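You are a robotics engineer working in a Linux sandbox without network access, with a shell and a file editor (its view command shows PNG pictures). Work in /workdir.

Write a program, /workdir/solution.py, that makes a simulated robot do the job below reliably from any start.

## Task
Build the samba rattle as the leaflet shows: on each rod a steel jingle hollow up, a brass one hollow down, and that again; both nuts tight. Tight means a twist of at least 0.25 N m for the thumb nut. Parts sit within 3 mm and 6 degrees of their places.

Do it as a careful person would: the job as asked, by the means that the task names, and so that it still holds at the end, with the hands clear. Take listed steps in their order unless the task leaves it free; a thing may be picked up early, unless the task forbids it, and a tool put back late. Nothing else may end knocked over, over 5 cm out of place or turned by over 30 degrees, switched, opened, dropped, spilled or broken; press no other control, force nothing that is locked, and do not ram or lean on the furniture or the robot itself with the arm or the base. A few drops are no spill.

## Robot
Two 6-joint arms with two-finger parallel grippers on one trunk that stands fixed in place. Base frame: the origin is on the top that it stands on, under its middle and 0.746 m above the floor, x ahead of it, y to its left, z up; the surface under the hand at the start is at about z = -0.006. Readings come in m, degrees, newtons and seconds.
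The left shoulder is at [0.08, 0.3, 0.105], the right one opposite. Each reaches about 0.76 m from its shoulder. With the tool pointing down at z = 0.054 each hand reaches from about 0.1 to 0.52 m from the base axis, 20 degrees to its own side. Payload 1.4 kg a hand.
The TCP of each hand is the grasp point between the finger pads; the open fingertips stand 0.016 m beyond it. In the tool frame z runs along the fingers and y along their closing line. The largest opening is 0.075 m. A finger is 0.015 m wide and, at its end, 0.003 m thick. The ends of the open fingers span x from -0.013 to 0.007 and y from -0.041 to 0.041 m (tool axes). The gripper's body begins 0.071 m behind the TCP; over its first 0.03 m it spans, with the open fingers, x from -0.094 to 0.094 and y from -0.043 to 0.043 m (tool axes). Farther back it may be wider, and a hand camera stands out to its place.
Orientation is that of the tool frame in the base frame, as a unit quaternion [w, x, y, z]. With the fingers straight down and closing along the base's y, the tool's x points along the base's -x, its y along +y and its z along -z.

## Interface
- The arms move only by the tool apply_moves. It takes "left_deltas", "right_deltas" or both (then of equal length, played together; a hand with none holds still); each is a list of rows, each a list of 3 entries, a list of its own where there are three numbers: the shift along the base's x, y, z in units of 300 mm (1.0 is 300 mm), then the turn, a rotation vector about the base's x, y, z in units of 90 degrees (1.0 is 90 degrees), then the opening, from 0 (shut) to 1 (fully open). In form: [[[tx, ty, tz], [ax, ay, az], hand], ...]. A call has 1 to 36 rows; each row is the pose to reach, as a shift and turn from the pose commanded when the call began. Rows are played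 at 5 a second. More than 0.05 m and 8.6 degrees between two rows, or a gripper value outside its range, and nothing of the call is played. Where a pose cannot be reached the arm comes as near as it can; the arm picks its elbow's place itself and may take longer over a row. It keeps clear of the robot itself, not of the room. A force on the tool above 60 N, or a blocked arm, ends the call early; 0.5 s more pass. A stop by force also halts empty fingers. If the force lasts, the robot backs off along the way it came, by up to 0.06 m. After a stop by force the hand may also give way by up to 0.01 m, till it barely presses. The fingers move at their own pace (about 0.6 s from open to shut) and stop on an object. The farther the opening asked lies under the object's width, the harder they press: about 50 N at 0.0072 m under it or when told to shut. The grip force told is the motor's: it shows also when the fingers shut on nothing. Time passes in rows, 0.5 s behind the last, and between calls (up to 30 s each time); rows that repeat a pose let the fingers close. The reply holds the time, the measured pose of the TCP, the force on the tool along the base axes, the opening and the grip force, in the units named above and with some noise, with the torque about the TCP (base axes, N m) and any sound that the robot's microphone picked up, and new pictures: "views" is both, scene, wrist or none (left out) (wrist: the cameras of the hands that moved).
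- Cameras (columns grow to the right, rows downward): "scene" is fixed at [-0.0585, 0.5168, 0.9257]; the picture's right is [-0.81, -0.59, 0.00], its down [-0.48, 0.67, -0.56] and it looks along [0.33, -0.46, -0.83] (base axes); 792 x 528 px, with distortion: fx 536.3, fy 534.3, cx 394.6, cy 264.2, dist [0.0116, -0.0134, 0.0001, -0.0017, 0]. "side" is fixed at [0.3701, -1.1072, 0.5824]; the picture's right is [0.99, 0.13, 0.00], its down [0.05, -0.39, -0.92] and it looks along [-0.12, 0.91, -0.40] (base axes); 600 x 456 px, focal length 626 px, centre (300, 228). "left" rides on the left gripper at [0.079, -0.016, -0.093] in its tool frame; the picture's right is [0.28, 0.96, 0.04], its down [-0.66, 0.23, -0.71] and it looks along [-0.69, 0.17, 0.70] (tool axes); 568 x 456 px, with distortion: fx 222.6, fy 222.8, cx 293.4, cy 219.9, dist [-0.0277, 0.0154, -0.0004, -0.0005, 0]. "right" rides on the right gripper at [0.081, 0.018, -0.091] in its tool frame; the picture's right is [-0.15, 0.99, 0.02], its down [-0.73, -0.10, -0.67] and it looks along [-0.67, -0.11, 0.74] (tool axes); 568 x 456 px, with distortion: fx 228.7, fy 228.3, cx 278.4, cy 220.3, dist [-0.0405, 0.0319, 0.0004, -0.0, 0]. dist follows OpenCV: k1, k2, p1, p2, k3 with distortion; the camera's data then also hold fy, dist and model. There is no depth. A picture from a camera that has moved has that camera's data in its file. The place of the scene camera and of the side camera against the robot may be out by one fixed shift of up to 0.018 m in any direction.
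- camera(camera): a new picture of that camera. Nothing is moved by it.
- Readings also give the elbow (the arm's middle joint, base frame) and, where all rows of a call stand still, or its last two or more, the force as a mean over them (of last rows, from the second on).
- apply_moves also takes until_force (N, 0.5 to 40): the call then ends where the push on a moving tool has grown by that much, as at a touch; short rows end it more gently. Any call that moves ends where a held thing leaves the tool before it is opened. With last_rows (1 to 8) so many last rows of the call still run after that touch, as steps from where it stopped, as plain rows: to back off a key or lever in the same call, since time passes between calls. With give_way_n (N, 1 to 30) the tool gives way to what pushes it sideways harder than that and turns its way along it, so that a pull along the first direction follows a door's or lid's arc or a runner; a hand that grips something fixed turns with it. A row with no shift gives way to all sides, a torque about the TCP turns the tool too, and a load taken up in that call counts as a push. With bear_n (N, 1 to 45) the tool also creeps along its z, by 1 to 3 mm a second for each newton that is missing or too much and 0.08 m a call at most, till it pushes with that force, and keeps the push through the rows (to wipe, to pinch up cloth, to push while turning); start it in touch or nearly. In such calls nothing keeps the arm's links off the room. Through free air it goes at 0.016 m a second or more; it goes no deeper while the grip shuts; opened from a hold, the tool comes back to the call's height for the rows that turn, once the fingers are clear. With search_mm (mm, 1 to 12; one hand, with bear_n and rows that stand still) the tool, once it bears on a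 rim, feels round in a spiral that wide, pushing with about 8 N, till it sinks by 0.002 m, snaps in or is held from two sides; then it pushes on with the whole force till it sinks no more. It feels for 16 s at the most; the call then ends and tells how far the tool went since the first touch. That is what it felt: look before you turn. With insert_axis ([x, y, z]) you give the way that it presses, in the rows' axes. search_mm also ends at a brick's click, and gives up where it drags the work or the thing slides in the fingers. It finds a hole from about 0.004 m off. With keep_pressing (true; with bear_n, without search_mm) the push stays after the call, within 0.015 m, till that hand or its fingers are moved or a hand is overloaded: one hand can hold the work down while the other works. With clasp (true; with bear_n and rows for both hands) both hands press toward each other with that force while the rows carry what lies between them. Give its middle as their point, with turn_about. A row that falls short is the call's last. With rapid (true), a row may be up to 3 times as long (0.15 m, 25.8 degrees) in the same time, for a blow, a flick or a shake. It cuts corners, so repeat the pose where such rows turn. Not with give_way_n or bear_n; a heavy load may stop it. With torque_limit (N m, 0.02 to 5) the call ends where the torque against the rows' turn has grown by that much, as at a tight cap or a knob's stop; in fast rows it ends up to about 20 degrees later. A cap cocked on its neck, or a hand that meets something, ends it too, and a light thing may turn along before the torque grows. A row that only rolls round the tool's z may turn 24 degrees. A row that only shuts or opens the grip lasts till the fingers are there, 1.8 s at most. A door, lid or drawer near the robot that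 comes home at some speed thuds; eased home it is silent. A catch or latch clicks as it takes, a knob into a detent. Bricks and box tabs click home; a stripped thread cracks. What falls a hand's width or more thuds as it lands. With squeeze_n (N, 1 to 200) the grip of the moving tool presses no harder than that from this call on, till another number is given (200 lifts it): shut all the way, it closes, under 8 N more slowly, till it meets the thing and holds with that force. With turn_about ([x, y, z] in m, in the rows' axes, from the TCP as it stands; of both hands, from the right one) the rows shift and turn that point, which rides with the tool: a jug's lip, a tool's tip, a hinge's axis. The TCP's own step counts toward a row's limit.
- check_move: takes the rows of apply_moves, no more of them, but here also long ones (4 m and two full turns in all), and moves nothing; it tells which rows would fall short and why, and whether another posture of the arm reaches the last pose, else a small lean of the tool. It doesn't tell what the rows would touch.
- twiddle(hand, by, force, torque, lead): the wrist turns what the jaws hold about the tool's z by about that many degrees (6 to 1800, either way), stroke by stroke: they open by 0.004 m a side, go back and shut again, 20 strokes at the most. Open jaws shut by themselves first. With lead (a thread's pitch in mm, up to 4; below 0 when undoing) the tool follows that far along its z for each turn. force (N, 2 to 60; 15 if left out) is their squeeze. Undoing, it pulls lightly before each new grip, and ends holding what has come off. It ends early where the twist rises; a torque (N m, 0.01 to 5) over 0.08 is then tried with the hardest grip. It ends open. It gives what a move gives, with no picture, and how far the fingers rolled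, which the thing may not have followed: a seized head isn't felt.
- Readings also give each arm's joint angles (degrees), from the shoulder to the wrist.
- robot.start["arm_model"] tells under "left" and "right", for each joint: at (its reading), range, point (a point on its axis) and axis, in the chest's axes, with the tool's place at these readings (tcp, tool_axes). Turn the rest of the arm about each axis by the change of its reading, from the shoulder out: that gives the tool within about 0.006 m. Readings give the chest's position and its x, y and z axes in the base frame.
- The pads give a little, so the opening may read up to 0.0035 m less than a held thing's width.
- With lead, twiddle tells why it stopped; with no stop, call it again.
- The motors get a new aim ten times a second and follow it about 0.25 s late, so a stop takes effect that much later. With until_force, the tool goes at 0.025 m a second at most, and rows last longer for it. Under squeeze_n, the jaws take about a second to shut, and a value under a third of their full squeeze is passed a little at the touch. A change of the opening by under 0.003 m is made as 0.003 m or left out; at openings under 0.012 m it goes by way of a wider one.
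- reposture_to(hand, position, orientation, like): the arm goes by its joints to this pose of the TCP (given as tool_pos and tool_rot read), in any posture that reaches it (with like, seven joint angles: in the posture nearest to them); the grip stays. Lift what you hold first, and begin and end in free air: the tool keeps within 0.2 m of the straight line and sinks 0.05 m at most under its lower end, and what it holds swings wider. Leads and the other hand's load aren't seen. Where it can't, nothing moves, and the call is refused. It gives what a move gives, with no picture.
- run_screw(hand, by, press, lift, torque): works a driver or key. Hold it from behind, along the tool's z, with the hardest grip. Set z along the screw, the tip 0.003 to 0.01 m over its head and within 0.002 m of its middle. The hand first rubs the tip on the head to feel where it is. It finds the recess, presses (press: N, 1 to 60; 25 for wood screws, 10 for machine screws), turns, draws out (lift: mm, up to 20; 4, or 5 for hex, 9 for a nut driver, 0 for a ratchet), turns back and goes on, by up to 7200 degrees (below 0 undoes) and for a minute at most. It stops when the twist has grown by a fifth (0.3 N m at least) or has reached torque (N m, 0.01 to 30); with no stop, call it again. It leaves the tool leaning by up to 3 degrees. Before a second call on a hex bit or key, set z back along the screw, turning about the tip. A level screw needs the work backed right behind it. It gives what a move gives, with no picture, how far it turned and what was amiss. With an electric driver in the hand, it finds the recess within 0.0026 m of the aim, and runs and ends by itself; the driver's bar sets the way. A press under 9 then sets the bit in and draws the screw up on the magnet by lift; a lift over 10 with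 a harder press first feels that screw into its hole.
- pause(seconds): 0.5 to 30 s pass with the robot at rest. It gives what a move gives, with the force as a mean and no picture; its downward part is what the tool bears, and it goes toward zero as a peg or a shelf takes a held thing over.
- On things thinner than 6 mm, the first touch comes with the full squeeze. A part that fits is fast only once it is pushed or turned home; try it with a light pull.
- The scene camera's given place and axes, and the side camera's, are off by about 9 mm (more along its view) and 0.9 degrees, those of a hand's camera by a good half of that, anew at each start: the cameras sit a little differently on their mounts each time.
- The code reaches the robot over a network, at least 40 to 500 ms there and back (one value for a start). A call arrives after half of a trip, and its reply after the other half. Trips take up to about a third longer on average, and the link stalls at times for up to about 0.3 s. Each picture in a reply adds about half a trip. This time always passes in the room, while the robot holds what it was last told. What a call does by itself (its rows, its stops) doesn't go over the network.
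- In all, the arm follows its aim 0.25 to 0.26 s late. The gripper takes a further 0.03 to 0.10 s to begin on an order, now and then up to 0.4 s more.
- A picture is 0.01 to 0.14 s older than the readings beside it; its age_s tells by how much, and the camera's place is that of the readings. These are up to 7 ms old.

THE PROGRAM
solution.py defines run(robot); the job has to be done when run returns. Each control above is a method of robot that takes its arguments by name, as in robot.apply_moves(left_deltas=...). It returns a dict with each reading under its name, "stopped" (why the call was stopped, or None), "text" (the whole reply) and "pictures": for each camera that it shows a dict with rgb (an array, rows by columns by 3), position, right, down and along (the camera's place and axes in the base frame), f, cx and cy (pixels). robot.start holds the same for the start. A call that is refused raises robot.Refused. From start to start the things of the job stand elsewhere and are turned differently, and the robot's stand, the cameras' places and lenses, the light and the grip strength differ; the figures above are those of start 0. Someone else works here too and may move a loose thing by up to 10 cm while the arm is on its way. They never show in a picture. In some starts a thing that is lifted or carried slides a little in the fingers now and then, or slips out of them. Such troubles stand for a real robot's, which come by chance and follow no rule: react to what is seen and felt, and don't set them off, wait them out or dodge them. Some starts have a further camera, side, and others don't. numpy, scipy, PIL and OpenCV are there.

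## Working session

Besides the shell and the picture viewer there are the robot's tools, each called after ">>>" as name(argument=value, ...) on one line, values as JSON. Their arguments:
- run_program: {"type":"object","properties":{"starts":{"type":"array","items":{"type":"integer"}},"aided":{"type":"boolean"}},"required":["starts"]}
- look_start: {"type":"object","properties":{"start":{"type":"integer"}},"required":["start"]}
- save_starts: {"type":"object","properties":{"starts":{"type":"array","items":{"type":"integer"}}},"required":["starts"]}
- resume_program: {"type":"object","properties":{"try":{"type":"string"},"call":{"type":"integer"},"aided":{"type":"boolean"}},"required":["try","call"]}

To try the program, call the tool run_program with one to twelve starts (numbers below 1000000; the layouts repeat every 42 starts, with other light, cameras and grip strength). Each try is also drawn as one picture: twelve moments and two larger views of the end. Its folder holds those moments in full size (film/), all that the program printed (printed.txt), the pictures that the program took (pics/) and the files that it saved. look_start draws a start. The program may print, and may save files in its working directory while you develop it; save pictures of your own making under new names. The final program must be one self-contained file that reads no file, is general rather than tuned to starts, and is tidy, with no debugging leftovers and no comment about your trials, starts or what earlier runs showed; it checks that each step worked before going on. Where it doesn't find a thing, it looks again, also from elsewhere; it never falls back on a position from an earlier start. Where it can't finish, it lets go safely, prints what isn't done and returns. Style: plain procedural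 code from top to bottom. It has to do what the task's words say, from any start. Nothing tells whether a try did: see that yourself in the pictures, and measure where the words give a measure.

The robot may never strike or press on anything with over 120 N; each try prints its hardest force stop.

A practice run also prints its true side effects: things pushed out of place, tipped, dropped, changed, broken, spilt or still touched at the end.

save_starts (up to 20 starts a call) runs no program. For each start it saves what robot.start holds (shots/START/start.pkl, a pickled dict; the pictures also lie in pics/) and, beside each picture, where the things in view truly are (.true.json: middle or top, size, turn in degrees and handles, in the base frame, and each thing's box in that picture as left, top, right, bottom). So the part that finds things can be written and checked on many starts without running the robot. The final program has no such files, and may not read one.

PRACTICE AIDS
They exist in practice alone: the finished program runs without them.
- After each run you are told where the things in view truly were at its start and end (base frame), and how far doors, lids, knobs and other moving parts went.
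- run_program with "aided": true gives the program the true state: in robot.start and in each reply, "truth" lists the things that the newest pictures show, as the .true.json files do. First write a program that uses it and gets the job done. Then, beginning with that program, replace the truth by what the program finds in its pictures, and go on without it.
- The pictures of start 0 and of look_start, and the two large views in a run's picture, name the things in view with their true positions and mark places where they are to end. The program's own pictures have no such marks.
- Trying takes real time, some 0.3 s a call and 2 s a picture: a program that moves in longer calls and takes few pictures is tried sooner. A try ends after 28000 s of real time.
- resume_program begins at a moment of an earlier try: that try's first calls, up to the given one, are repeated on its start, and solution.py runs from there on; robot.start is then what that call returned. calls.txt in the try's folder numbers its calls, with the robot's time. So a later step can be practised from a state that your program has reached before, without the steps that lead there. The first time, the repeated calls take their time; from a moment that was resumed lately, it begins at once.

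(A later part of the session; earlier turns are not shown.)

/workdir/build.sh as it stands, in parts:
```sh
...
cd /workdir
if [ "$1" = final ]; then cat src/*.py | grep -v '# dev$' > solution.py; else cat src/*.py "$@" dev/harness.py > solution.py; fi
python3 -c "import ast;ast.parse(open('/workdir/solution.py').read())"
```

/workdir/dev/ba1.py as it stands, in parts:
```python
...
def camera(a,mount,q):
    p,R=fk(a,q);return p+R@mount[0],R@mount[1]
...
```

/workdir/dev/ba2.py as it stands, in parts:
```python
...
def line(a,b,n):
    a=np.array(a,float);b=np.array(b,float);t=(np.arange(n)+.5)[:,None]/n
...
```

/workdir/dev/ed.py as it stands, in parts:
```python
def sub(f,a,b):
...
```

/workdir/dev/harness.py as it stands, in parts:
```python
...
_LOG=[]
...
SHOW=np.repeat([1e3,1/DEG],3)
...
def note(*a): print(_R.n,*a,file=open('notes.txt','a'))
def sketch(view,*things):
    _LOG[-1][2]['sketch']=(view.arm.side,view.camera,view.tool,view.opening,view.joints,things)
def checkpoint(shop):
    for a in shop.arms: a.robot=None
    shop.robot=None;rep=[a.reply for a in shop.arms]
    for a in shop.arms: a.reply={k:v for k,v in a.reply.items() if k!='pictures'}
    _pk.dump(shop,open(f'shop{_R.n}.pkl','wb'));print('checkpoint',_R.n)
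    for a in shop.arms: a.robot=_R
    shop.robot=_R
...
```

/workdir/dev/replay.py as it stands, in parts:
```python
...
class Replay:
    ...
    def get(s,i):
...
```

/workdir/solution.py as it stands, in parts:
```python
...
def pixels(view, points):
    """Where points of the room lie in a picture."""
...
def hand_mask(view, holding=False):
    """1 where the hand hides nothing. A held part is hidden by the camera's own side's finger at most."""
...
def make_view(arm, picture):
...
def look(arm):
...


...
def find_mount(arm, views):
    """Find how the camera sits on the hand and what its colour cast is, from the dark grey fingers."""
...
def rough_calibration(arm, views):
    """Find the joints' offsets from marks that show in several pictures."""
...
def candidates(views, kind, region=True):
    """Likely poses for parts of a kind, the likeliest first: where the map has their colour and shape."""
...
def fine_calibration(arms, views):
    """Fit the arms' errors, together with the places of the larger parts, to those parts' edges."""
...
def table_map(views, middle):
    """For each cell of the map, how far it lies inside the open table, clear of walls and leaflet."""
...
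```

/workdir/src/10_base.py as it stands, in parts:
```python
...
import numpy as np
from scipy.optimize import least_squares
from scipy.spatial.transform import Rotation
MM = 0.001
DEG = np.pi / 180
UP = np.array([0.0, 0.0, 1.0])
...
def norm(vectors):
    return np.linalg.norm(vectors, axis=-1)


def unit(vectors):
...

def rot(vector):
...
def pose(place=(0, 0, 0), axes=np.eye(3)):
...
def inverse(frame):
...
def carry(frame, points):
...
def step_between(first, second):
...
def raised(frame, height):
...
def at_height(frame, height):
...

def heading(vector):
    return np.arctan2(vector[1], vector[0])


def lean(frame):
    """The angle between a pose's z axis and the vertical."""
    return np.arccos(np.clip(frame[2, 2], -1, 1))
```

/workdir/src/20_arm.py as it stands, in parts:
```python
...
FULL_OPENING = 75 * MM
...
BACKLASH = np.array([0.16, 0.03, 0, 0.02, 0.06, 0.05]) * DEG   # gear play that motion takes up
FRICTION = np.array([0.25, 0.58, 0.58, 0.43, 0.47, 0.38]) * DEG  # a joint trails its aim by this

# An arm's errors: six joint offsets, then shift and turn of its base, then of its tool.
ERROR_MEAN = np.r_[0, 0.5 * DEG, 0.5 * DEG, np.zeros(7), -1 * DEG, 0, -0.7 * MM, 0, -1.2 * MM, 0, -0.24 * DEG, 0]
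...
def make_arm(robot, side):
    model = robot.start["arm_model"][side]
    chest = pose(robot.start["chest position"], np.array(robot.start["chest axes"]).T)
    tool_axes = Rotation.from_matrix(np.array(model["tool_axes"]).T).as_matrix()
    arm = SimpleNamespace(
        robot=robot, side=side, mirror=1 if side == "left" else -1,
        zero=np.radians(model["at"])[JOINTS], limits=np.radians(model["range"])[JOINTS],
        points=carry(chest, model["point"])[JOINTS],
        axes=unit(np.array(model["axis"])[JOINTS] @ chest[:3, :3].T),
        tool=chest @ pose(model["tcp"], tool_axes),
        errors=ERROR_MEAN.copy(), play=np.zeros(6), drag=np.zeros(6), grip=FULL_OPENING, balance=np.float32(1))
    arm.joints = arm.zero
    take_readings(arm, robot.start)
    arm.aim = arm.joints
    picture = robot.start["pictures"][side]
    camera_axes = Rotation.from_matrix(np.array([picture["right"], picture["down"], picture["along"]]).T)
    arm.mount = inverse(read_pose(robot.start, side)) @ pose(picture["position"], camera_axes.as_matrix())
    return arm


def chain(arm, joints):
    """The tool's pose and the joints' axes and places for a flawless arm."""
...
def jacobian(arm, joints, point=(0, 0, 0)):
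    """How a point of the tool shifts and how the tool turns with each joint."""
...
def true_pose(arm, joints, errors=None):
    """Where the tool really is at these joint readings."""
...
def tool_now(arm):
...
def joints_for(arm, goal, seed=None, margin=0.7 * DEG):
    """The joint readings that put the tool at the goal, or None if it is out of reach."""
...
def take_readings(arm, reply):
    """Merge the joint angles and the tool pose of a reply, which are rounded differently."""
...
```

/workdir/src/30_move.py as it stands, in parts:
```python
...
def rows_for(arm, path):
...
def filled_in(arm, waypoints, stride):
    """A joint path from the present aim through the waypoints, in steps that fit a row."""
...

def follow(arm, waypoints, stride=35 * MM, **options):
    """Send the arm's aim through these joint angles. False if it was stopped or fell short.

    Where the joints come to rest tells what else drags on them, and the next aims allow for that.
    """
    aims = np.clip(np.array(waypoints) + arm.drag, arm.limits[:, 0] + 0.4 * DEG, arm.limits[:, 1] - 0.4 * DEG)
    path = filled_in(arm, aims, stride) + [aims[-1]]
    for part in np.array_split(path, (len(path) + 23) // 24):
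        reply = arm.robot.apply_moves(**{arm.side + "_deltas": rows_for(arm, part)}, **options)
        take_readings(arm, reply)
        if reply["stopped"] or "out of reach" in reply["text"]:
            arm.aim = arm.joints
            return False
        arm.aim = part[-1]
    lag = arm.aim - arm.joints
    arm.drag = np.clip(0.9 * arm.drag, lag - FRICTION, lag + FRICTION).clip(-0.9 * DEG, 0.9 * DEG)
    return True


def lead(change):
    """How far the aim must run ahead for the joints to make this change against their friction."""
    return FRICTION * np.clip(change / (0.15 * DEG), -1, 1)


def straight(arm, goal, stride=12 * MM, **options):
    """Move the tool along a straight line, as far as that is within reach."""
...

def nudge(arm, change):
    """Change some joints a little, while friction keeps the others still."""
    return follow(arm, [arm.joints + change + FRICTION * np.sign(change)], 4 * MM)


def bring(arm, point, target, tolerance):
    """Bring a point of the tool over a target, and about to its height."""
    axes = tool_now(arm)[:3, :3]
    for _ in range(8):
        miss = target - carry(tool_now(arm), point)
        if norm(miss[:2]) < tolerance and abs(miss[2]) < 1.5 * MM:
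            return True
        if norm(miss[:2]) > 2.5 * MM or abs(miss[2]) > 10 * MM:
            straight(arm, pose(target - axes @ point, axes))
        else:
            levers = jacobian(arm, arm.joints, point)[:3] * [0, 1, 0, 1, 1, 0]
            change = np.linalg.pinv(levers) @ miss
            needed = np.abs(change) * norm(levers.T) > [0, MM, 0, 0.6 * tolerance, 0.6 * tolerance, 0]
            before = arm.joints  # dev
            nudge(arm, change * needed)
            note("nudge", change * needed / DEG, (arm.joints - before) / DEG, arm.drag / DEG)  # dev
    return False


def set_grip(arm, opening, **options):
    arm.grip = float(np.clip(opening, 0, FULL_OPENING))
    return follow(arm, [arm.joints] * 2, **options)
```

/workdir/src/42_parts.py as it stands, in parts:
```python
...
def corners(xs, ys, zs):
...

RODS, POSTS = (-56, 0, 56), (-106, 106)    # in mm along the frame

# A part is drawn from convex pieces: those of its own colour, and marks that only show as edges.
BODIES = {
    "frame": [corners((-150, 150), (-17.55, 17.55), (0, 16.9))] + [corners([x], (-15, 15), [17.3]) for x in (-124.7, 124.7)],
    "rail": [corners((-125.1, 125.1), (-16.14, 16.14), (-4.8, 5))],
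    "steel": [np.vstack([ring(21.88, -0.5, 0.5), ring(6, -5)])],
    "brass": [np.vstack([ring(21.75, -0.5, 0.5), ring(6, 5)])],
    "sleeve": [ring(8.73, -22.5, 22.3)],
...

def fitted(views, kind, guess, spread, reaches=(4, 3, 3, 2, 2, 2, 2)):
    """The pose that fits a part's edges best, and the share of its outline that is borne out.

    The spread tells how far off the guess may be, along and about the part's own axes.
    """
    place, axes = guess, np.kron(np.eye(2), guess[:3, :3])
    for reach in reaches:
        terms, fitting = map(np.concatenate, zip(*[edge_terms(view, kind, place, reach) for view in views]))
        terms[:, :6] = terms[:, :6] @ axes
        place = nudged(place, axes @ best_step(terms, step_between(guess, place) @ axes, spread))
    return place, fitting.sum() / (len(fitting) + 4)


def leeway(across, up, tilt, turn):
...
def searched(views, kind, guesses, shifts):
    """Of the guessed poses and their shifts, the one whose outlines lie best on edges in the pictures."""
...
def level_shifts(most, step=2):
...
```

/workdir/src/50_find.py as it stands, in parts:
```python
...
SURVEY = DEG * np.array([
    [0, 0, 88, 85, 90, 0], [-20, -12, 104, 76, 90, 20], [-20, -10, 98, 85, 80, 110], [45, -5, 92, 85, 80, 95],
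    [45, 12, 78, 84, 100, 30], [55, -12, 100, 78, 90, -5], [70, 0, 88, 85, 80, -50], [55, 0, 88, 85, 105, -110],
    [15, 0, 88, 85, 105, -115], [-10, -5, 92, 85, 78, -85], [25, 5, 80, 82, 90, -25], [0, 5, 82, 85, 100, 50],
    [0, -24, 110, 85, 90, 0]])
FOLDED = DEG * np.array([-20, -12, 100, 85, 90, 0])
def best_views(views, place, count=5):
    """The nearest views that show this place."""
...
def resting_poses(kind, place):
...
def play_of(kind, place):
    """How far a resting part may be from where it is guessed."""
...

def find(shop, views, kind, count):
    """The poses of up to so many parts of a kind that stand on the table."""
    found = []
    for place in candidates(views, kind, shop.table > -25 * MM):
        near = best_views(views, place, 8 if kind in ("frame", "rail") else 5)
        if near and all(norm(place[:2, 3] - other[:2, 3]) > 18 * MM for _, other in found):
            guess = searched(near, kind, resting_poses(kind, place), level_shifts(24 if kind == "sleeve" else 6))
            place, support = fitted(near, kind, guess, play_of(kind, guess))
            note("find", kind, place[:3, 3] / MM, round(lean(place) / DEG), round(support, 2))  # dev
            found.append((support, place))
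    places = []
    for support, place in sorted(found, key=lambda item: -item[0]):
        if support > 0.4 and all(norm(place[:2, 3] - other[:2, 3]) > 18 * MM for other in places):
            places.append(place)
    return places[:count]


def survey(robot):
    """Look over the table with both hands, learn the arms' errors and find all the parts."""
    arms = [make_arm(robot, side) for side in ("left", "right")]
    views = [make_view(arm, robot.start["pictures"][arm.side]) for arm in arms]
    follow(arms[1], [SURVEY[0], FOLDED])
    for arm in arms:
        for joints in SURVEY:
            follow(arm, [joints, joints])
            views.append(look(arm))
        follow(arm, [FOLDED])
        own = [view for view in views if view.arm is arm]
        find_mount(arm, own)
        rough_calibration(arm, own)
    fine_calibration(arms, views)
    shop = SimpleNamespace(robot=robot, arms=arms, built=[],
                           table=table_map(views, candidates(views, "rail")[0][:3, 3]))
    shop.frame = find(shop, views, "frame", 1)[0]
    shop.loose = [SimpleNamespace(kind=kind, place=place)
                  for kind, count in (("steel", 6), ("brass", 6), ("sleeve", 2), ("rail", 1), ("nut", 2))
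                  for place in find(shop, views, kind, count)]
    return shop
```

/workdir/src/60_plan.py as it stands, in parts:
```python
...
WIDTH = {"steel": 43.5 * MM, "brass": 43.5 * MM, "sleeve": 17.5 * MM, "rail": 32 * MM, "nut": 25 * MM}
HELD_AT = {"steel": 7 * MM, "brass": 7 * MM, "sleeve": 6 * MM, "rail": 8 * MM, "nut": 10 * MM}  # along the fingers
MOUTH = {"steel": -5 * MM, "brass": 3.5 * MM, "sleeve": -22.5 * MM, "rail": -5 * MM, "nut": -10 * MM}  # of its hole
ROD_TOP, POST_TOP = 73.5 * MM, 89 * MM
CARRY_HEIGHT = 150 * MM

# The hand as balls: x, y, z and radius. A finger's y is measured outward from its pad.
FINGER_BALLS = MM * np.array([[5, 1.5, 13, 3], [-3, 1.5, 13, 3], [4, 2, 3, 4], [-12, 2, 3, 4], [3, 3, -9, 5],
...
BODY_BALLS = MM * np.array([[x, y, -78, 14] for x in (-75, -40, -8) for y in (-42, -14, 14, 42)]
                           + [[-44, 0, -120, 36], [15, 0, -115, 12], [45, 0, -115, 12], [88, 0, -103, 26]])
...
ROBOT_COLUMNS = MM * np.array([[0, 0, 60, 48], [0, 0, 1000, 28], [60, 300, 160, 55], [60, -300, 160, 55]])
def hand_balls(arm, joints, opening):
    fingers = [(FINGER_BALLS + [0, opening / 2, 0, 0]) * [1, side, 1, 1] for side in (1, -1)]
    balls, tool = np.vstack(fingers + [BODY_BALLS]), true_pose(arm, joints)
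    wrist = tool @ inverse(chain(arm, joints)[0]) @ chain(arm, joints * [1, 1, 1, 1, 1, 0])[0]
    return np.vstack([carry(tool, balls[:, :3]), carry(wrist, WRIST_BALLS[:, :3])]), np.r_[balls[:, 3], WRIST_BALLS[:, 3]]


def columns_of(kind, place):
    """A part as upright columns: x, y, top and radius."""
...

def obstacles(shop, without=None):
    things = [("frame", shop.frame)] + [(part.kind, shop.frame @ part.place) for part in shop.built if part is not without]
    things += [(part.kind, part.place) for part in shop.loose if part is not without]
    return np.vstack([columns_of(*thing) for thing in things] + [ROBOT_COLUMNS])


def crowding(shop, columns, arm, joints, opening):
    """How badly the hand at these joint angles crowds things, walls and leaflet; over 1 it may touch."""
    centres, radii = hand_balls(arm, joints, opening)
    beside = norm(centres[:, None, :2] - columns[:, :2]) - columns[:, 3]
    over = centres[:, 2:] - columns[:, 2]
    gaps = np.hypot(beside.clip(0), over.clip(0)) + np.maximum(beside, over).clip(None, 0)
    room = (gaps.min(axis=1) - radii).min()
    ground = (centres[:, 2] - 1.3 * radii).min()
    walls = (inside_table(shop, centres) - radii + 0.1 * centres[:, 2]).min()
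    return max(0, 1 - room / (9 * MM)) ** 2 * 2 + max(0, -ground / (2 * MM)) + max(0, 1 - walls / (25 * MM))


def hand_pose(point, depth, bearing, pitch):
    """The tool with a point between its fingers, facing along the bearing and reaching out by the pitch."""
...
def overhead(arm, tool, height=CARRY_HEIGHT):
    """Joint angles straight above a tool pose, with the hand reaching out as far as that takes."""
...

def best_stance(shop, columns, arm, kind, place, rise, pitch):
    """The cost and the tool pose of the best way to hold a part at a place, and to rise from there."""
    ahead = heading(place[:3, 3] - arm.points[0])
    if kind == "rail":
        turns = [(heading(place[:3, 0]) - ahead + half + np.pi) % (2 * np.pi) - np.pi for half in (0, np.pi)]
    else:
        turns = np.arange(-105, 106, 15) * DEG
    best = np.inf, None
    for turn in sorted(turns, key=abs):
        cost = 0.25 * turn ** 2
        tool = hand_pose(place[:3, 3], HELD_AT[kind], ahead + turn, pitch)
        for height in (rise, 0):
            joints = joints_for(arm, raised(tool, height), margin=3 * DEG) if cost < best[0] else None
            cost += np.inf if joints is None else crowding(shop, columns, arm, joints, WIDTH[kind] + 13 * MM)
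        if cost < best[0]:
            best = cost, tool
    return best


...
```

View /tmp/a.png

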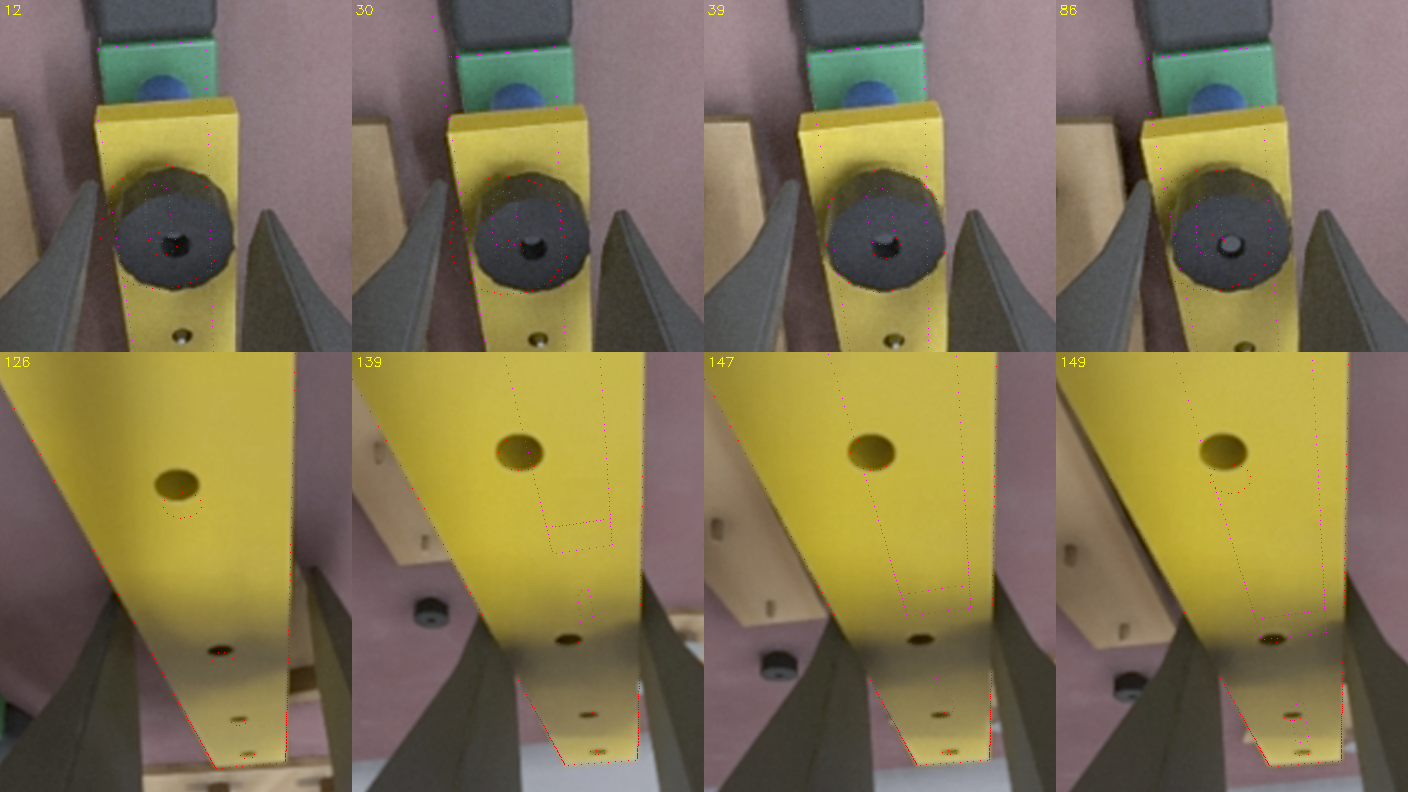

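```bash
cd /workdir && cp -r src /tmp/src_old && python3 - <<'E'
exec(open('dev/ed.py').read())
# ---- moving
sub('src/20_arm.py','# An arm\'s errors','''STIFFNESS = np.array([80, 80, 80, 12, 10, 8])                  # N m per radian

# An arm's errors''')
sub('src/20_arm.py','trails its aim by this\n\nSTIFF','trails its aim by this\nSTIFF')
sub('src/20_arm.py','grip=FULL_OPENING, balance=np.float32(1))','grip=FULL_OPENING,\n        balance=np.float32(1), load=np.zeros((0, 4)))')
s=open('src/30_move.py').read()
i=s.index('def follow');j=s.index('def lead')
s=s[:i]+'''def follow(arm, waypoints, stride=35 * MM, press=None, **options):
    """Send the arm's aim through these joint angles. False if it was stopped or fell short.

    In touch with something, the tool presses down with so many newtons. In free air, where the
    joints come to rest tells what else drags on them, and the next aims allow for that.
    """
    aims = [joints + arm.drag - (press or 0) * jacobian(arm, joints)[2] / STIFFNESS for joints in waypoints]
    aims = np.clip(aims, arm.limits[:, 0] + 0.4 * DEG, arm.limits[:, 1] - 0.4 * DEG)
    path = filled_in(arm, aims, stride) + [aims[-1]]
    for part in np.array_split(path, (len(path) + 19) // 20):
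        reply = arm.robot.apply_moves(**{arm.side + "_deltas": rows_for(arm, part)}, **options)
        take_readings(arm, reply)
        if reply["stopped"] or "out of reach" in reply["text"]:
            arm.aim = arm.joints
            return False
        arm.aim = part[-1]
    if press is None:
        lag = arm.aim - arm.joints
        arm.drag = np.clip(0.9 * arm.drag, lag - FRICTION, lag + FRICTION).clip(-0.9 * DEG, 0.9 * DEG)
    return True


'''+s[j:]
s=s.replace('''def nudge(arm, change):''','''def nudge(arm, change, **options):''').replace('np.sign(change)], 4 * MM)','np.sign(change)], 4 * MM, **options)')
s=s.replace('''def bring(arm''','''def sink(arm, point, distance):
    """Lower a point of the tool by the shoulder alone, which keeps it best on its line."""
    return nudge(arm, -distance / jacobian(arm, arm.joints, point)[2, 1] * np.eye(6)[1], press=0)


def bring(arm''')
s=s[:s.index('def set_grip')]+'''def set_grip(arm, opening):
    arm.grip = float(np.clip(opening, 0, FULL_OPENING))
    follow(arm, [arm.joints] * 3, press=0)


def holding(arm):
    return arm.opening > arm.grip + 2 * MM


def require(condition, trouble):
    if not condition:
        raise RuntimeError(trouble)
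'''
open('src/30_move.py','w').write(s)

# ---- parts
sub('src/42_parts.py','def fitted(views, kind, guess, spread, reaches=(4, 3, 3, 2, 2, 2, 2)):','def fitted(views, kind, guess, spread):')
sub('src/42_parts.py','for reach in reaches:','for reach in (3, 3, 3, 2, 2, 2, 2):')
sub('src/42_parts.py','# in mm along the frame\n','# in mm along the frame\nCOUNT = {"steel": 6, "brass": 6, "sleeve": 2, "rail": 1, "nut": 2}\n')

# ---- finding
s=open('src/50_find.py').read()
s=s[:s.index('def find(')]+'''def find(shop, views, kind, count):
    """The poses of up to so many loose parts of a kind."""
    found = []
    for place in candidates(views, kind, shop.table > -25 * MM):
        near = best_views(views, place, 8 if kind in ("frame", "rail") else 5)
        if near and all(apart(place, other) > 18 * MM for _, other in found):
            guess = searched(near, kind, resting_poses(kind, place), level_shifts(24 if kind == "sleeve" else 6))
            place, support = fitted(near, kind, guess, play_of(kind, guess))
            note("find", kind, place[:3, 3] / MM, round(lean(place) / DEG), round(support, 2))  # dev
            if support > 0.4:
                found.append((support - 0.2 * sum(apart(place, other) < 8 * MM for other in shop.empty), place))
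    places = [shop.frame @ part.place for part in shop.built if kind != "frame"]
    taken = len(places)
    for _, place in sorted(found, key=lambda item: -item[0]):
        if all(apart(place, other) > 18 * MM for other in places):
            places.append(place)
    return places[taken:taken + count]


def take_stock(shop, views):
    """Find the frame and all the parts that are still to go on it."""
    for place in find(shop, views, "frame", 1):
        shop.frame = place if place[:3, 0] @ shop.frame[:3, 0] > 0 else place @ pose(axes=rot(UP * np.pi))
    missing = {kind: count - sum(part.kind == kind for part in shop.built) for kind, count in COUNT.items()}
    shop.loose = [SimpleNamespace(kind=kind, place=place)
                  for kind, count in missing.items() if count for place in find(shop, views, kind, count)]


def sweep(arm):
    """Pictures of the table all round one arm."""
    views = []
    for joints in SURVEY:
        follow(arm, [joints])
        views.append(look(arm))
    follow(arm, [FOLDED])
    return views


def survey(robot):
    """Look over the table with both hands, learn the arms' errors and find all the parts."""
    arms = [make_arm(robot, side) for side in ("left", "right")]
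    views = [make_view(arm, robot.start["pictures"][arm.side]) for arm in arms]
    follow(arms[1], [SURVEY[0], FOLDED])
    for arm in arms:
        views += sweep(arm)
        own = [view for view in views if view.arm is arm]
        find_mount(arm, own)
        rough_calibration(arm, own)
    fine_calibration(arms, views)
    shop = SimpleNamespace(robot=robot, arms=arms, frame=pose(axes=rot(UP * np.pi / 2)), built=[], empty=[], failed=[],
                           table=table_map(views, candidates(views, "rail")[0][:3, 3]))
    take_stock(shop, views)
    for arm in arms:
        arm.rest = parking(shop, arm)
    return shop
'''
open('src/50_find.py','w').write(s)
sub('src/10_base.py','def heading(','''def apart(first, second):
    """The level distance between two poses."""
    return norm(first[:2, 3] - second[:2, 3])


def heading(''')

# ---- planning
s=open('src/60_plan.py').read()
s=s.replace('''ROD_TOP, POST_TOP = 73.5 * MM, 89 * MM
''','''PIN_TOP = {"steel": 72.8 * MM, "brass": 72.8 * MM, "sleeve": 87.5 * MM, "rail": 87.5 * MM, "nut": 87.5 * MM}
DEPTH = {"steel": 26 * MM, "brass": 26 * MM, "sleeve": 36 * MM, "rail": 22 * MM, "nut": 8 * MM}  # where it is let go
''')
s=s.replace('''    balls, tool = np.vstack(fingers + [BODY_BALLS]), true_pose''','''    balls, tool = np.vstack(fingers + [BODY_BALLS, arm.load]), true_pose''')
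i=s.index('def obstacles');j=s.index('def crowding')
s=s[:i]+'''def other_arm(shop, arm):
    return shop.arms[arm is shop.arms[0]]


def obstacles(shop, arm, without=None):
    """The columns that an arm has to keep off: the parts, the robot's stands and the other arm."""
    things = [("frame", shop.frame)] + [(part.kind, part.place) for part in shop.loose if part is not without]
    things += [(part.kind, shop.frame @ part.place) for part in shop.built if part is not without]
    other = other_arm(shop, arm)
    centres, radii = hand_balls(other, other.rest, 0)
    links = chain(other, other.rest)[2]
    links = np.vstack([links, np.linspace(links[1], links[2], 5), np.linspace(links[2], links[3], 5)])
    return np.vstack([columns_of(*thing) for thing in things]
                     + [ROBOT_COLUMNS, np.c_[centres, radii], np.c_[links + UP * 55 * MM, np.full(len(links), 55 * MM)]])


'''+s[j:]
s=s[:s.index('def best_stance')]+'''def parking(shop, arm):
    """Joint angles with which an arm is out of the other's way, and off the walls."""
    return min([np.array([swing, 0, 92, 85, 90, 0]) * DEG for swing in range(-70, 0, 10)],
               key=lambda joints: crowding(shop, ROBOT_COLUMNS, arm, joints, FULL_OPENING) + 0.1 * joints[0])


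def stance_cost(shop, columns, arm, tool, opening, rise):
    """What speaks against a tool pose, and against rising straight up from it."""
    cost = sum(other is arm and norm(step_between(tool, failed) / np.repeat([40 * MM, 25 * DEG], 3)) < 1
               for other, failed in shop.failed)
    for height in (rise, 0):
        joints = joints_for(arm, raised(tool, height), margin=3 * DEG)
        if joints is None:
            return np.inf
        cost += crowding(shop, columns, arm, joints, opening)
    return cost


def best_stance(shop, columns, arm, kind, place, rise, pitch):
    """The cost and the tool pose of the best way to hold a part at a place, and to rise from there."""
    ahead = heading(place[:3, 3] - arm.points[0])
    if kind == "rail":
        turns = [wrapped(heading(place[:3, 0]) - ahead + half) for half in (0, np.pi)]
    else:
        turns = np.arange(-105, 106, 15) * DEG
    best = np.inf, None
    for turn in sorted(turns, key=abs):
        if 0.25 * turn ** 2 < best[0]:
            tool = hand_pose(place[:3, 3], HELD_AT[kind], ahead + turn, pitch)
            cost = 0.25 * turn ** 2 + stance_cost(shop, columns, arm, tool, WIDTH[kind] + 13 * MM, rise)
            best = min(best, (cost, tool), key=lambda stance: stance[0])
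    return best


def plan_move(shop, part, x):
    """The arm and the two tool poses with which to take a part and to leave it on the pin at x."""
    kind, best = part.kind, SimpleNamespace(cost=np.inf)
    target = shop.frame @ pose([x * MM, 0, PIN_TOP[kind] - DEPTH[kind] - MOUTH[kind]])
    columns = {arm.side: obstacles(shop, arm, without=part) for arm in shop.arms}
    for pitch, arm in product(PITCHES, shop.arms):
        cost = (pitch / (30 * DEG)) ** 2
        if cost < best.cost and max(norm(place[:3, 3] - arm.points[0]) for place in (part.place, target)) < 0.72:
            taking, take = best_stance(shop, columns[arm.side], arm, kind, part.place, 40 * MM, pitch)
            if cost + taking < best.cost:
                leaving, leave = best_stance(shop, columns[arm.side], arm, kind, target, DEPTH[kind] + 12 * MM, pitch)
                if cost + taking + leaving < best.cost:
                    best = SimpleNamespace(cost=cost + taking + leaving, arm=arm, kind=kind, part=part, x=x,
                                           pitch=pitch, take=take, leave=leave)
                    best.dbg = round(pitch / DEG), round(float(taking), 2), round(float(leaving), 2)  # dev
    return best


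def next_job(shop, kind, pins):
    """Share the loose parts of a kind out among the pins, and give the easiest of these moves."""
    parts = sorted((part for part in shop.loose if part.kind == kind), key=lambda part: -apart(part.place, shop.frame))
    require(parts, "it was not found")
    jobs = [[plan_move(shop, part, x) for x in pins] for part in parts[:len(pins)]]
    pairs = linear_sum_assignment([[min(job.cost, 1000) for job in row] for row in jobs])
    job = min((jobs[row][column] for row, column in zip(*pairs)), key=lambda job: job.cost)
    require(job.cost < 1000, "it is out of reach")
    return job


def travel(shop, arm, goal):
    """Go to these joint angles well above the table, by the way that has the most room."""
    columns, start = obstacles(shop, arm), arm.joints
    ways = [[goal], [np.r_[start[0], goal[1:]], goal], [np.r_[goal[0], start[1:]], goal],
            [np.r_[start[0], FOLDED[1:5], start[5]], np.r_[goal[0], FOLDED[1:5], goal[5]], goal]]
    costs = [0.1 * len(way) + max(crowding(shop, columns, arm, joints, arm.grip)
                                  + max(0, CARRY_HEIGHT - 10 * MM - true_pose(arm, joints)[2, 3]) / (10 * MM)
                                  for joints in filled_in(arm, way, 40 * MM)) for way in ways]
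    way = ways[np.argmin(costs)]
    return follow(arm, way[:-1] + [goal + lead(goal - start)])


def rise(arm, straight_up=25 * MM):
    """Lift the hand out from among the things, to the height at which it travels."""
    if tool_now(arm)[2, 3] < CARRY_HEIGHT - 10 * MM:
        straight(arm, raised(tool_now(arm), straight_up))
        path = [overhead(arm, tool_now(arm), height) for height in (90 * MM, 120 * MM, CARRY_HEIGHT)]
        follow(arm, [joints + lead(joints - arm.joints) for joints in path if joints is not None] or [arm.joints])


def park(shop, arm):
    if np.abs(arm.rest - arm.joints).max() > 3 * DEG:
        rise(arm)
        travel(shop, arm, arm.rest)


def come_over(shop, arm, tool, height):
    """Bring the hand to this height over a tool pose."""
    path = [overhead(arm, tool, max(height, level)) for level in (CARRY_HEIGHT, 110 * MM, 0)]
    require(all(joints is not None for joints in path), "the hand cannot get there")
    rise(arm)
    travel(shop, arm, path[0])
    require(apart(tool_now(arm), tool) < 15 * MM, "the hand did not get there")
    if height < CARRY_HEIGHT:
        follow(arm, [joints + lead(joints - arm.joints) for joints in path[1:]])
'''
s=s.replace('CARRY_HEIGHT = 150 * MM\n','CARRY_HEIGHT = 150 * MM\nPITCHES = np.arange(0, 50, 6) * DEG\n')
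open('src/60_plan.py','w').write(s)
sub('src/10_base.py','import least_squares','import least_squares, linear_sum_assignment')
sub('src/10_base.py','def lean(','''def wrapped(angle):
    return (angle + np.pi) % (2 * np.pi) - np.pi


def bearing_of(tool):
    """The level direction in which a hand and its camera face."""
    return heading(np.cross(tool[:3, 1], UP))


def lean(''')

open('src/70_work.py','w').write('''

# ---------------------------------------------------------------- close looks

def see_part(shop, arm, part, most):
    """Look at a loose part again and correct its place by up to so many mm."""
    view = look(arm)
    guess = searched([view], part.kind, [part.place], level_shifts(most, 1))
    place, support = fitted([view], part.kind, guess, play_of(part.kind, guess))
    note("part", step_between(part.place, place) * SHOW, round(support, 2))  # dev
    sketch(view, (part.kind, place))  # dev
    if support < 0.4:
        shop.empty.append(part.place)
    require(support >= 0.4, "it is not where it was")
    part.place = place


def see_frame(shop, view, most):
    """The frame's pose as this view has it."""
    guess = searched([view], "frame", [shop.frame], level_shifts(most, 1))
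    place, support = fitted([view], "frame", guess, leeway(2, 0.5, 0.1, 1))
    note("frame", step_between(shop.frame, place) * SHOW, round(support, 2))  # dev
    sketch(view, ("frame", place))  # dev
    require(support > 0.08, "the frame is not where it was")
    shop.frame = pose(place[:3, 3] * [1, 1, 0], rot(UP * heading(place[:3, 0])))
    return place


def see_held(job, view):
    """Find how the part sits in the fingers, and blank it out of the view."""
    inner = SimpleNamespace(**{**vars(view), "mask": hand_mask(view, holding=True)})
    guesses = [view.tool @ job.grasp @ pose(axes=rot([0, tilt * DEG, 0])) for tilt in (0, -5, 5, -10, 10)]
    guess = searched([inner], job.kind, guesses, level_shifts(8, 1)[:, [0, 2, 1]] @ view.tool[:3, :3].T)
    spread = np.array([2 * MM, 0.5 * MM, 2 * MM, 1 * DEG, 2 * DEG, (15 if job.kind == "nut" else 0.5) * DEG])
    place, support = fitted([inner], job.kind, guess, spread)
    if support > 0.25:
        job.grasp = inverse(view.tool) @ place
        slide, ray = job.grasp[:3, 3] - job.first_grasp[:3, 3], unit(job.grasp[:3, 3] - job.arm.mount[:3, 3])
        if norm(np.cross(slide, ray)) < 1.5 * MM and job.kind != "rail":
            job.grasp[:3, 3] -= 0.5 * (slide @ ray) * ray    # one picture tells the distance only roughly
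    note("held", step_between(job.first_grasp, inverse(view.tool) @ place) * SHOW, round(lean(place) / DEG, 1), round(support, 2))  # dev
    sketch(view, (job.kind, view.tool @ job.grasp))  # dev
    outline = pixels(view, carry(view.tool @ job.grasp, np.clip(BODIES[job.kind][0], -0.08, 0.13)))
    cv2.fillConvexPoly(view.mask, cv2.convexHull(outline.round().astype(np.int32)), 0)


def see_on_pin(shop, view, kind, x, seat):
    """The pose of a part that should be on the pin at x, at its seat or higher up."""
    frame = see_frame(shop, view, 4)
    heights = np.arange(-1, (PIN_TOP[kind] - MOUTH[kind] - seat) / MM)
    guess = searched([view], kind, [frame @ pose([x * MM, 0, seat + up * MM]) for up in heights[::3]],
                     corners((-1, 0, 1), (-1, 0, 1), (-1, 0, 1)))
    place, support = fitted([view], kind, guess, leeway(0.5, 2, 2, 15 if kind == "nut" else 0.5))
    note("on pin", step_between(frame @ pose([x * MM, 0, seat]), place) * SHOW, round(support, 2))  # dev
    sketch(view, (kind, place))  # dev
    require(support > 0.0, "it is not on the frame")
    return place


# ---------------------------------------------------------------- taking and fitting parts

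PECKS = MM * np.array([0, 0, -1.2, 1.2, 0, -2.4, 2.4, -0.6, 0.6, -3.6, 3.6, -1.8, 1.8])   # along the camera's view


def take(shop, job):
    """Pick the part up, and note its pose in the tool frame."""
    arm, part, kind = job.arm, job.part, job.kind
    point = UP * HELD_AT[kind]
    arm.grip = WIDTH[kind] + 30 * MM
    come_over(shop, arm, job.take, job.take[2, 3] + 50 * MM)
    see_part(shop, arm, part, 12)
    arm.grip = WIDTH[kind] + 13 * MM
    job.take = pose(part.place[:3, 3] - carry(job.take, point)) @ job.take
    straight(arm, raised(job.take, 38 * MM))
    bring(arm, point, part.place[:3, 3] + UP * 38 * MM, 2 * MM)
    require(apart(tool_now(arm), job.take) < 4 * MM, "the hand did not get over it")
    straight(arm, job.take, 6 * MM)
    require(tool_now(arm)[2, 3] < job.take[2, 3] + 8 * MM, "the fingers met something")
    see_part(shop, arm, part, 3)
    bring(arm, point, part.place[:3, 3], 1 * MM)
    set_grip(arm, WIDTH[kind] - 8 * MM)
    require(holding(arm), "the fingers closed on nothing")
    tool = tool_now(arm)
    job.grasp = job.first_grasp = inverse(tool) @ pose(part.place[:3, 3], rot(UP * bearing_of(tool)))
    job.grasp[1, 3] = 0
    note("gripped", round(arm.opening / MM, 1), arm.reply[arm.side + "_grip_force"], job.grasp[:3, 3] / MM)  # dev
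    shop.loose = [other for other in shop.loose if other is not part]
    if kind == "rail":
        arm.load = np.c_[carry(job.grasp, corners((-110, -60, 60, 110), [0], [0])), np.full(4, 20 * MM)]
    rise(arm)


def gauge(shop, job, most=2):
    """Measure the held part, and the frame unless the rail hides it."""
    require(holding(job.arm), "it slipped out of the fingers")
    view = look(job.arm)
    see_held(job, view)
    job.mouth = carry(job.grasp, UP * MOUTH[job.kind])
    if job.kind != "rail":
        job.frame = see_frame(shop, view, most)
    job.tip = carry(job.frame, [job.x * MM, 0, PIN_TOP[job.kind]])
    return view


def depth_on_pin(job):
    return job.tip[2] - carry(tool_now(job.arm), job.mouth)[2]


def hovering(job, gap):
    """The tool pose that has the held part level, with its hole this far over the pin."""
    bearing = bearing_of(job.leave)
    if job.kind == "rail":
        bearing += wrapped(2 * (heading(job.frame[:3, 0]) - bearing)) / 2
    tipped = job.kind == "rail" or lean(inverse(job.first_grasp) @ job.grasp) > 4 * DEG
    upright = (job.grasp if tipped else job.first_grasp)[:3, 2]
    axes = hand_pose(job.tip, 0, bearing, np.arctan2(-upright[0], -upright[2]))[:3, :3]
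    return pose(job.tip + UP * gap - axes @ job.mouth, axes)


def line_up(shop, job, aside):
    """Bring the hole close over the pin's tip, or this far aside of where the tip is seen."""
    arm = job.arm
    for _ in range(4):
        tool = gauge(shop, job).tool
        levers = jacobian(arm, arm.joints, job.mouth)
        target = job.tip + aside + levers[:3, 1] / levers[2, 1] * 4 * MM
        miss = target - carry(tool, job.mouth)
        skew = wrapped(2 * (heading(job.frame[:3, 0]) - heading((tool @ job.grasp)[:3, 0]))) / 2 * (job.kind == "rail")
        note("miss", miss / MM, round(skew / DEG, 2))  # dev
        if norm(miss[:2]) < 0.6 * MM and abs(miss[2]) < 2 * MM and abs(skew) < 0.25 * DEG:
            return
        if abs(skew) > 0.15 * DEG:
            nudge(arm, skew / levers[5, 5] * np.eye(6)[5])
        bring(arm, job.mouth, target, 0.4 * MM)


def thread_on(shop, job):
    """Get the pin's tip into the held part's hole, by light pecks."""
    arm = job.arm
    come_over(shop, arm, job.leave, CARRY_HEIGHT)
    job.frame = shop.frame
    gauge(shop, job, 8)
    ahead = rot(UP * bearing_of(job.leave))
    if job.kind == "rail":
        straight(arm, pose(ahead @ [-95 * MM, -55 * MM * np.sign(arm.mount[1, 3]), 0]) @ hovering(job, 20 * MM))
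        job.frame = see_frame(shop, gauge(shop, job), 8)
        job.tip = carry(job.frame, UP * PIN_TOP["rail"])
        straight(arm, hovering(job, 20 * MM))
    straight(arm, hovering(job, 11 * MM))
    error = np.zeros(3)
    for aside in PECKS:
        line_up(shop, job, error + aside * ahead[:, 0])
        sink(arm, job.mouth, 10 * MM - error[2] - depth_on_pin(job))
        ray = job.tip - gauge(shop, job).camera[:3, 3]
        note("sunk", (job.tip - carry(tool_now(arm), job.mouth)) @ ahead / MM, arm.reply[arm.side + "_ft_force"])  # dev
        if depth_on_pin(job) > 5 * MM:
            return
        error = -0.6 * np.clip(depth_on_pin(job), -2 * MM, 2 * MM) * ray / ray[2]
        sink(arm, job.mouth, -5 * MM)
    require(False, "it did not go on")


def slide_down(job):
    """Lower the threaded part along its pin, with small hops where it catches."""
    arm = job.arm
    bottom = raised(tool_now(arm), depth_on_pin(job) - DEPTH[job.kind])
    for hop in range(12):
        aside = pose(rot(UP * 2.4 * hop) @ [0.4 * MM * np.sqrt(hop), 0, 0])
        if hop:
            straight(arm, aside @ at_height(bottom, tool_now(arm)[2, 3] + 3 * MM), press=0)
        straight(arm, aside @ bottom, 6 * MM, press=1)
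        note("down", (job.tip - carry(tool_now(arm), job.mouth)) / MM, arm.reply[arm.side + "_ft_force"])  # dev
        if depth_on_pin(job) > DEPTH[job.kind] - 3 * MM or not holding(arm):
            return


def let_go(arm, kind):
    set_grip(arm, WIDTH[kind] + 13 * MM)
    arm.load = np.zeros((0, 4))
    rise(arm, 45 * MM)


def put_back(shop, job):
    """Lay the held part down where it was taken."""
    arm = job.arm
    come_over(shop, arm, job.take, job.take[2, 3] + 40 * MM)
    straight(arm, raised(job.take, 25 * MM))
    bring(arm, job.grasp[:3, 3], job.part.place[:3, 3] + UP * 25 * MM, 0.5 * MM)
    straight(arm, raised(tool_now(arm), -25 * MM), 4 * MM, press=0, until_force=6)
    let_go(arm, job.kind)


def look_over(shop):
    """Survey the table again, with the hands that are empty."""
    views = []
    for arm in shop.arms:
        if not holding(arm):
            park(shop, other_arm(shop, arm))
            rise(arm)
            arm.grip, arm.load = FULL_OPENING, np.zeros((0, 4))
            travel(shop, arm, SURVEY[0])
            views += sweep(arm)
    take_stock(shop, views)


def add_part(shop, kind, pins, seat):
    """Put a loose part of this kind on one of the pins, and tell on which."""
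    for attempt in range(4):
        job = None
        try:
            job = next_job(shop, kind, pins)
            note("PLAN", kind, job.x, job.arm.side, job.dbg)  # dev
            park(shop, other_arm(shop, job.arm))
            take(shop, job)
            thread_on(shop, job)
            slide_down(job)
            let_go(job.arm, kind)
            see_on_pin(shop, look(job.arm), kind, job.x, seat)
            shop.built.append(SimpleNamespace(kind=kind, place=pose([job.x * MM, 0, seat])))
            return job.x
        except RuntimeError as trouble:
            print(f"{kind}: {trouble}")
            note("TROUBLE", trouble)  # dev
            checkpoint(shop)  # dev
            if job:
                shop.failed += [(job.arm, job.take), (job.arm, job.leave)]
                if holding(job.arm):
                    put_back(shop, job)
                let_go(job.arm, kind)
            look_over(shop)
    require(False, f"a {kind} could not be fitted")
''')

open('src/80_nuts.py','w').write('''

# ---------------------------------------------------------------- tightening the nuts

TIGHT = 0.45          # N m, with a good margin over what is asked
HANDLE = 158          # mm along the frame
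TURNED_AT = 11 * MM   # along the fingers


def plan_hold(shop, arm, x):
    """The tool pose in which shut fingers rest on the handle at x, or None."""
    point, columns = carry(shop.frame, [x * MM, 0, 18 * MM]), obstacles(shop, arm)
    best = 4, None
    for pitch, turn in product(PITCHES, (0, -30 * DEG, 30 * DEG)):
        cost = (pitch / (30 * DEG)) ** 2 + 0.25 * turn ** 2
        if cost < best[0]:
            tool = hand_pose(point, 16 * MM, heading(point - arm.points[0]) + turn, pitch)
            cost += stance_cost(shop, columns, arm, raised(tool, 12 * MM), 0, 20 * MM)
            best = min(best, (cost, tool), key=lambda stance: stance[0])
    return best[1]


def hold_down(shop, arm, tool):
    """Press on a handle with shut fingers, and stay there."""
    arm.grip = 40 * MM
    come_over(shop, arm, tool, tool[2, 3] + 50 * MM)
    planned = shop.frame
    tool = see_frame(shop, look(arm), 8) @ inverse(planned) @ tool
    arm.grip = 13 * MM
    straight(arm, raised(tool, 12 * MM))
    bring(arm, np.zeros(3), tool[:3, 3] + UP * 10 * MM, 1.5 * MM)
    straight(arm, tool, 4 * MM, press=2)
    arm.rest = arm.joints
    follow(arm, [arm.rest], 4 * MM, press=9)
    note("hold", step_between(tool, tool_now(arm)) * SHOW, arm.reply[arm.side + "_ft_force"])  # dev
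    require(norm(tool_now(arm)[:3, 3] - tool[:3, 3]) < 7 * MM, "the other hand did not come to rest on the handle")


def plan_strokes(shop, arm, nut):
    """The pitch and the first and last bearing of the widest clockwise stroke that has room."""
    centre, columns = carry(shop.frame, nut.place[:3, 3]), obstacles(shop, arm, without=nut)
    bearings = heading(centre - arm.points[0]) + np.arange(90, -91, -15) * DEG
    best = 0, None
    for pitch in PITCHES:
        free = [stance_cost(shop, columns, arm, hand_pose(centre + UP * 8 * MM, TURNED_AT, bearing, pitch),
                            40 * MM, 8 * MM) < 0.8 for bearing in bearings]
        for first, last in combinations(range(len(bearings)), 2):
            worth = (last - first) * np.cos(1.5 * pitch)
            if all(free[first:last + 1]) and worth > best[0]:
                best = worth, SimpleNamespace(arm=arm, pitch=pitch, first=bearings[first], last=bearings[last])
    return best[1]


def swing(stroke, centre, start, end, **options):
    """Turn the hand about the vertical through a point, from one bearing to another."""
    arm, path = stroke.arm, [stroke.arm.joints]
    for bearing in np.linspace(start, end, int(abs(end - start) / (7 * DEG)) + 2):
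        path.append(joints_for(arm, hand_pose(centre, TURNED_AT, bearing, stroke.pitch), path[-1], margin=-2 * DEG))
        require(path[-1] is not None, "the hand cannot turn there")
    ways = np.gradient(path[1:], axis=0)
    return follow(arm, [joints + lead(3 * way) for joints, way in zip(path[1:], ways)], **options)


def wind(stroke, centre, press):
    """Turn the gripped nut through one stroke, slowly where it resists. Gives the bearing reached and the twist."""
    arm, bearing, slowly, twist = stroke.arm, stroke.first, True, 0
    idle = arm.reply[arm.side + "_torque"][2]
    while bearing > stroke.last and twist < TIGHT:
        goal = max(bearing - 3 * DEG, stroke.last) if slowly else stroke.last
        went = swing(stroke, centre, bearing, goal, press=press, torque_limit=1 if slowly else 0.2)
        lag = wrapped(bearing_of(tool_now(arm)) - goal)
        twist = min(arm.reply[arm.side + "_torque"][2] - idle, 1.2 * STIFFNESS[5] * lag) if went else 0
        bearing, slowly = goal if went else goal + lag, twist > 0.15 or not went
        note("wind", round((stroke.first - bearing) / DEG), went, round(lag / DEG, 1), round(arm.reply[arm.side + "_torque"][2] - idle, 2), arm.reply["left_ft_force"], arm.reply["right_ft_force"], round(arm.opening / MM, 1))  # dev
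    return bearing + wrapped(bearing_of(tool_now(arm)) - bearing), twist


def tighten(shop, nut):
    """Screw a nut down until it is tight, while the other hand holds the frame by its far handle."""
    x, seat = nut.place[0, 3] / MM, nut.place[2, 3]
    arm = shop.arms[bool(x * shop.frame[1, 0] < 0)]
    helper = other_arm(shop, arm)
    hold = plan_hold(shop, helper, -np.sign(x) * HANDLE)
    if not plan_strokes(shop, arm, nut):
        arm, helper, hold = helper, arm, None
    if hold is None:
        park(shop, helper)
    else:
        park(shop, arm)
        hold_down(shop, helper, hold)
    stroke = plan_strokes(shop, arm, nut)
    require(stroke, "there is no room to turn it")
    note("STROKE", x, arm.side, hold is not None, round(stroke.pitch / DEG), round((stroke.first - stroke.last) / DEG))  # dev
    arm.grip = WIDTH["nut"] + 15 * MM
    come_over(shop, arm, hand_pose(carry(shop.frame, nut.place[:3, 3]), TURNED_AT, stroke.first, stroke.pitch), 135 * MM)
    centre = see_on_pin(shop, look(arm), "nut", x, seat)[:3, 3]
    for height in (22 * MM, 3 * MM):
        straight(arm, hand_pose(centre + UP * height, TURNED_AT, stroke.first, stroke.pitch))
    for _ in range(int(10 * 2 * np.pi / (stroke.first - stroke.last))):
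        centre = see_on_pin(shop, look(arm), "nut", x, seat)[:3, 3]
        bring(arm, UP * TURNED_AT, centre, 1.2 * MM)
        set_grip(arm, WIDTH["nut"] - 9 * MM)
        require(holding(arm), "the fingers closed on nothing")
        bearing, twist = wind(stroke, centre, 18 if hold is None else 3)
        set_grip(arm, WIDTH["nut"] + 15 * MM)
        if twist >= TIGHT:
            require(centre[2] < seat + 3 * MM, "it jams before it is down")
            return
        swing(stroke, centre + UP * 2 * MM, bearing, stroke.first)
    require(False, "it turns without getting tight")


def clear_away(shop):
    """Take both hands off the work, the one that is higher first."""
    for arm in sorted(shop.arms, key=lambda arm: -tool_now(arm)[2, 3]):
        arm.rest = parking(shop, arm)
        park(shop, arm)
''')
open('src/90_run.py','w').write('''

# ---------------------------------------------------------------- the job

# The leaflet's steps: the kind of part, the pins that each get one, and the height at which it sits.
STEPS = [("steel", RODS, 22.3 * MM), ("brass", RODS, 23.3 * MM), ("steel", RODS, 33 * MM), ("brass", RODS, 34 * MM),
         ("sleeve", POSTS, 40 * MM), ("rail", [0], 67.5 * MM), ("nut", POSTS, 82.8 * MM)]


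def run(robot):
    shop = survey(robot)
    try:
        for kind, pins, seat in STEPS:
            checkpoint(shop)  # dev
            pins = list(pins)
            while pins:
                pins.remove(add_part(shop, kind, pins, seat))
        for nut in shop.built[-2:]:
            checkpoint(shop)  # dev
            tighten(shop, nut)
            clear_away(shop)
        print("The rattle is built and both nuts are tight.")
    except RuntimeError as trouble:
        print(f"Not finished: {trouble}.")
        clear_away(shop)
''')
sub('dev/harness.py',"_LOG[-1][2]['sketch']=(view.arm.side,view.camera,view.tool,view.opening,view.joints,things)","_LOG[-1][2]['sketch']=(view.arm.side,view.camera,view.tool,view.opening,view.joints,_LOG[-1][2].get('sketch',[()])[-1]+things)")
sub('dev/harness.py',";print('checkpoint',_R.n)",";note('checkpoint')")
E
./build.sh; cat > /tmp/t.py <<'E'
import sys;sys.path.insert(0,'/workdir/dev')
from replay import *
import os;os.chdir('/tmp')
exec(open('/workdir/solution.py').read())
try: run(Replay('010_start0'))
except End as e: print('end',e)
E
rm -f /tmp/notes.txt; time python3 /tmp/t.py; grep -v nudge /tmp/notes.txt | tail -42 | cut -c1-100
```

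```text
steel: the hand did not get there
cpu 36
end 59
55 find steel [219.8  345.64  24.75] 1 0.95
55 find steel [363.72 405.64  24.57] 0 0.97
55 find steel [260.62 449.46  24.79] 0 0.95
55 find steel [291.12 376.97  24.66] 1 0.91
55 find steel [100.63 351.09  22.99] 1 0.13
55 find steel [473.74 240.57  23.34] 4 0.19
55 find steel [330.28 270.8   24.61] 0 0.09
55 find steel [473.72 308.64  24.66] 1 0.19
55 find steel [ 23.45 -35.27  24.41] 2 0.14
55 find steel [472.96 262.03  25.86] 3 0.2
55 find brass [ 229.25 -214.39   17.95] 2 0.71
55 find brass [ 304.81 -234.83   17.67] 1 0.85
55 find brass [ 380.31 -254.77   17.47] 1 0.8
55 find brass [ 284.28 -312.56   17.57] 1 0.67
55 find brass [ 207.65 -291.38   17.95] 1 0.55
55 find brass [ 359.68 -331.82   17.33] 1 0.77
55 find brass [184.82  37.69  18.44] 1 0.23
55 find brass [179.68 249.92  18.69] 2 0.24
55 find brass [180.73 105.84  16.49] 1 0.22
55 find brass [180.23 211.82  17.  ] 0 0.17
55 find brass [180.85 161.25  17.57] 2 0.18
55 find sleeve [ 357.18 -100.73   22.13] 0 0.92
55 find sleeve [177.27 -48.49  22.75] 0 0.93
55 find sleeve [177.28 -48.59  22.7 ] 0 0.91
55 find rail [181.05 143.85  18.82] 0 0.79
55 find rail [ 278.39 -226.17   18.09] 0 0.16
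55 find nut [394.92  27.08  18.45] 0 0.93
55 find nut [ 93.91 -33.67  10.56] 0 0.84
55 find nut [492.48 140.65  20.45] 0 0.33
55 find nut [45.45 24.23  9.18] 0 0.28
55 find nut [ 572.02 -550.96    9.83] 0 0.33
55 find nut [216.15 339.35  18.26] 0 0.12
55 find nut [49.51 15.69 10.26] 0 0.29
55 find nut [ -84.89 -262.03    9.72] 0 0.12
55 find nut [ -31.73 -554.56    9.25] 0 0.19
55 find nut [44.43 39.92  9.07] 0 0.37
55 find nut [ -11.33 -439.38   10.58] 0 0.11
55 find nut [  95.25 -287.55   10.63] 0 0.39
55 checkpoint
55 PLAN steel 56 left (0, 0.0, 0.0)
57 TROUBLE the hand did not get there
57 checkpoint
real	0m34.290s
user	0m31.444s
sys	0m5.072s
```

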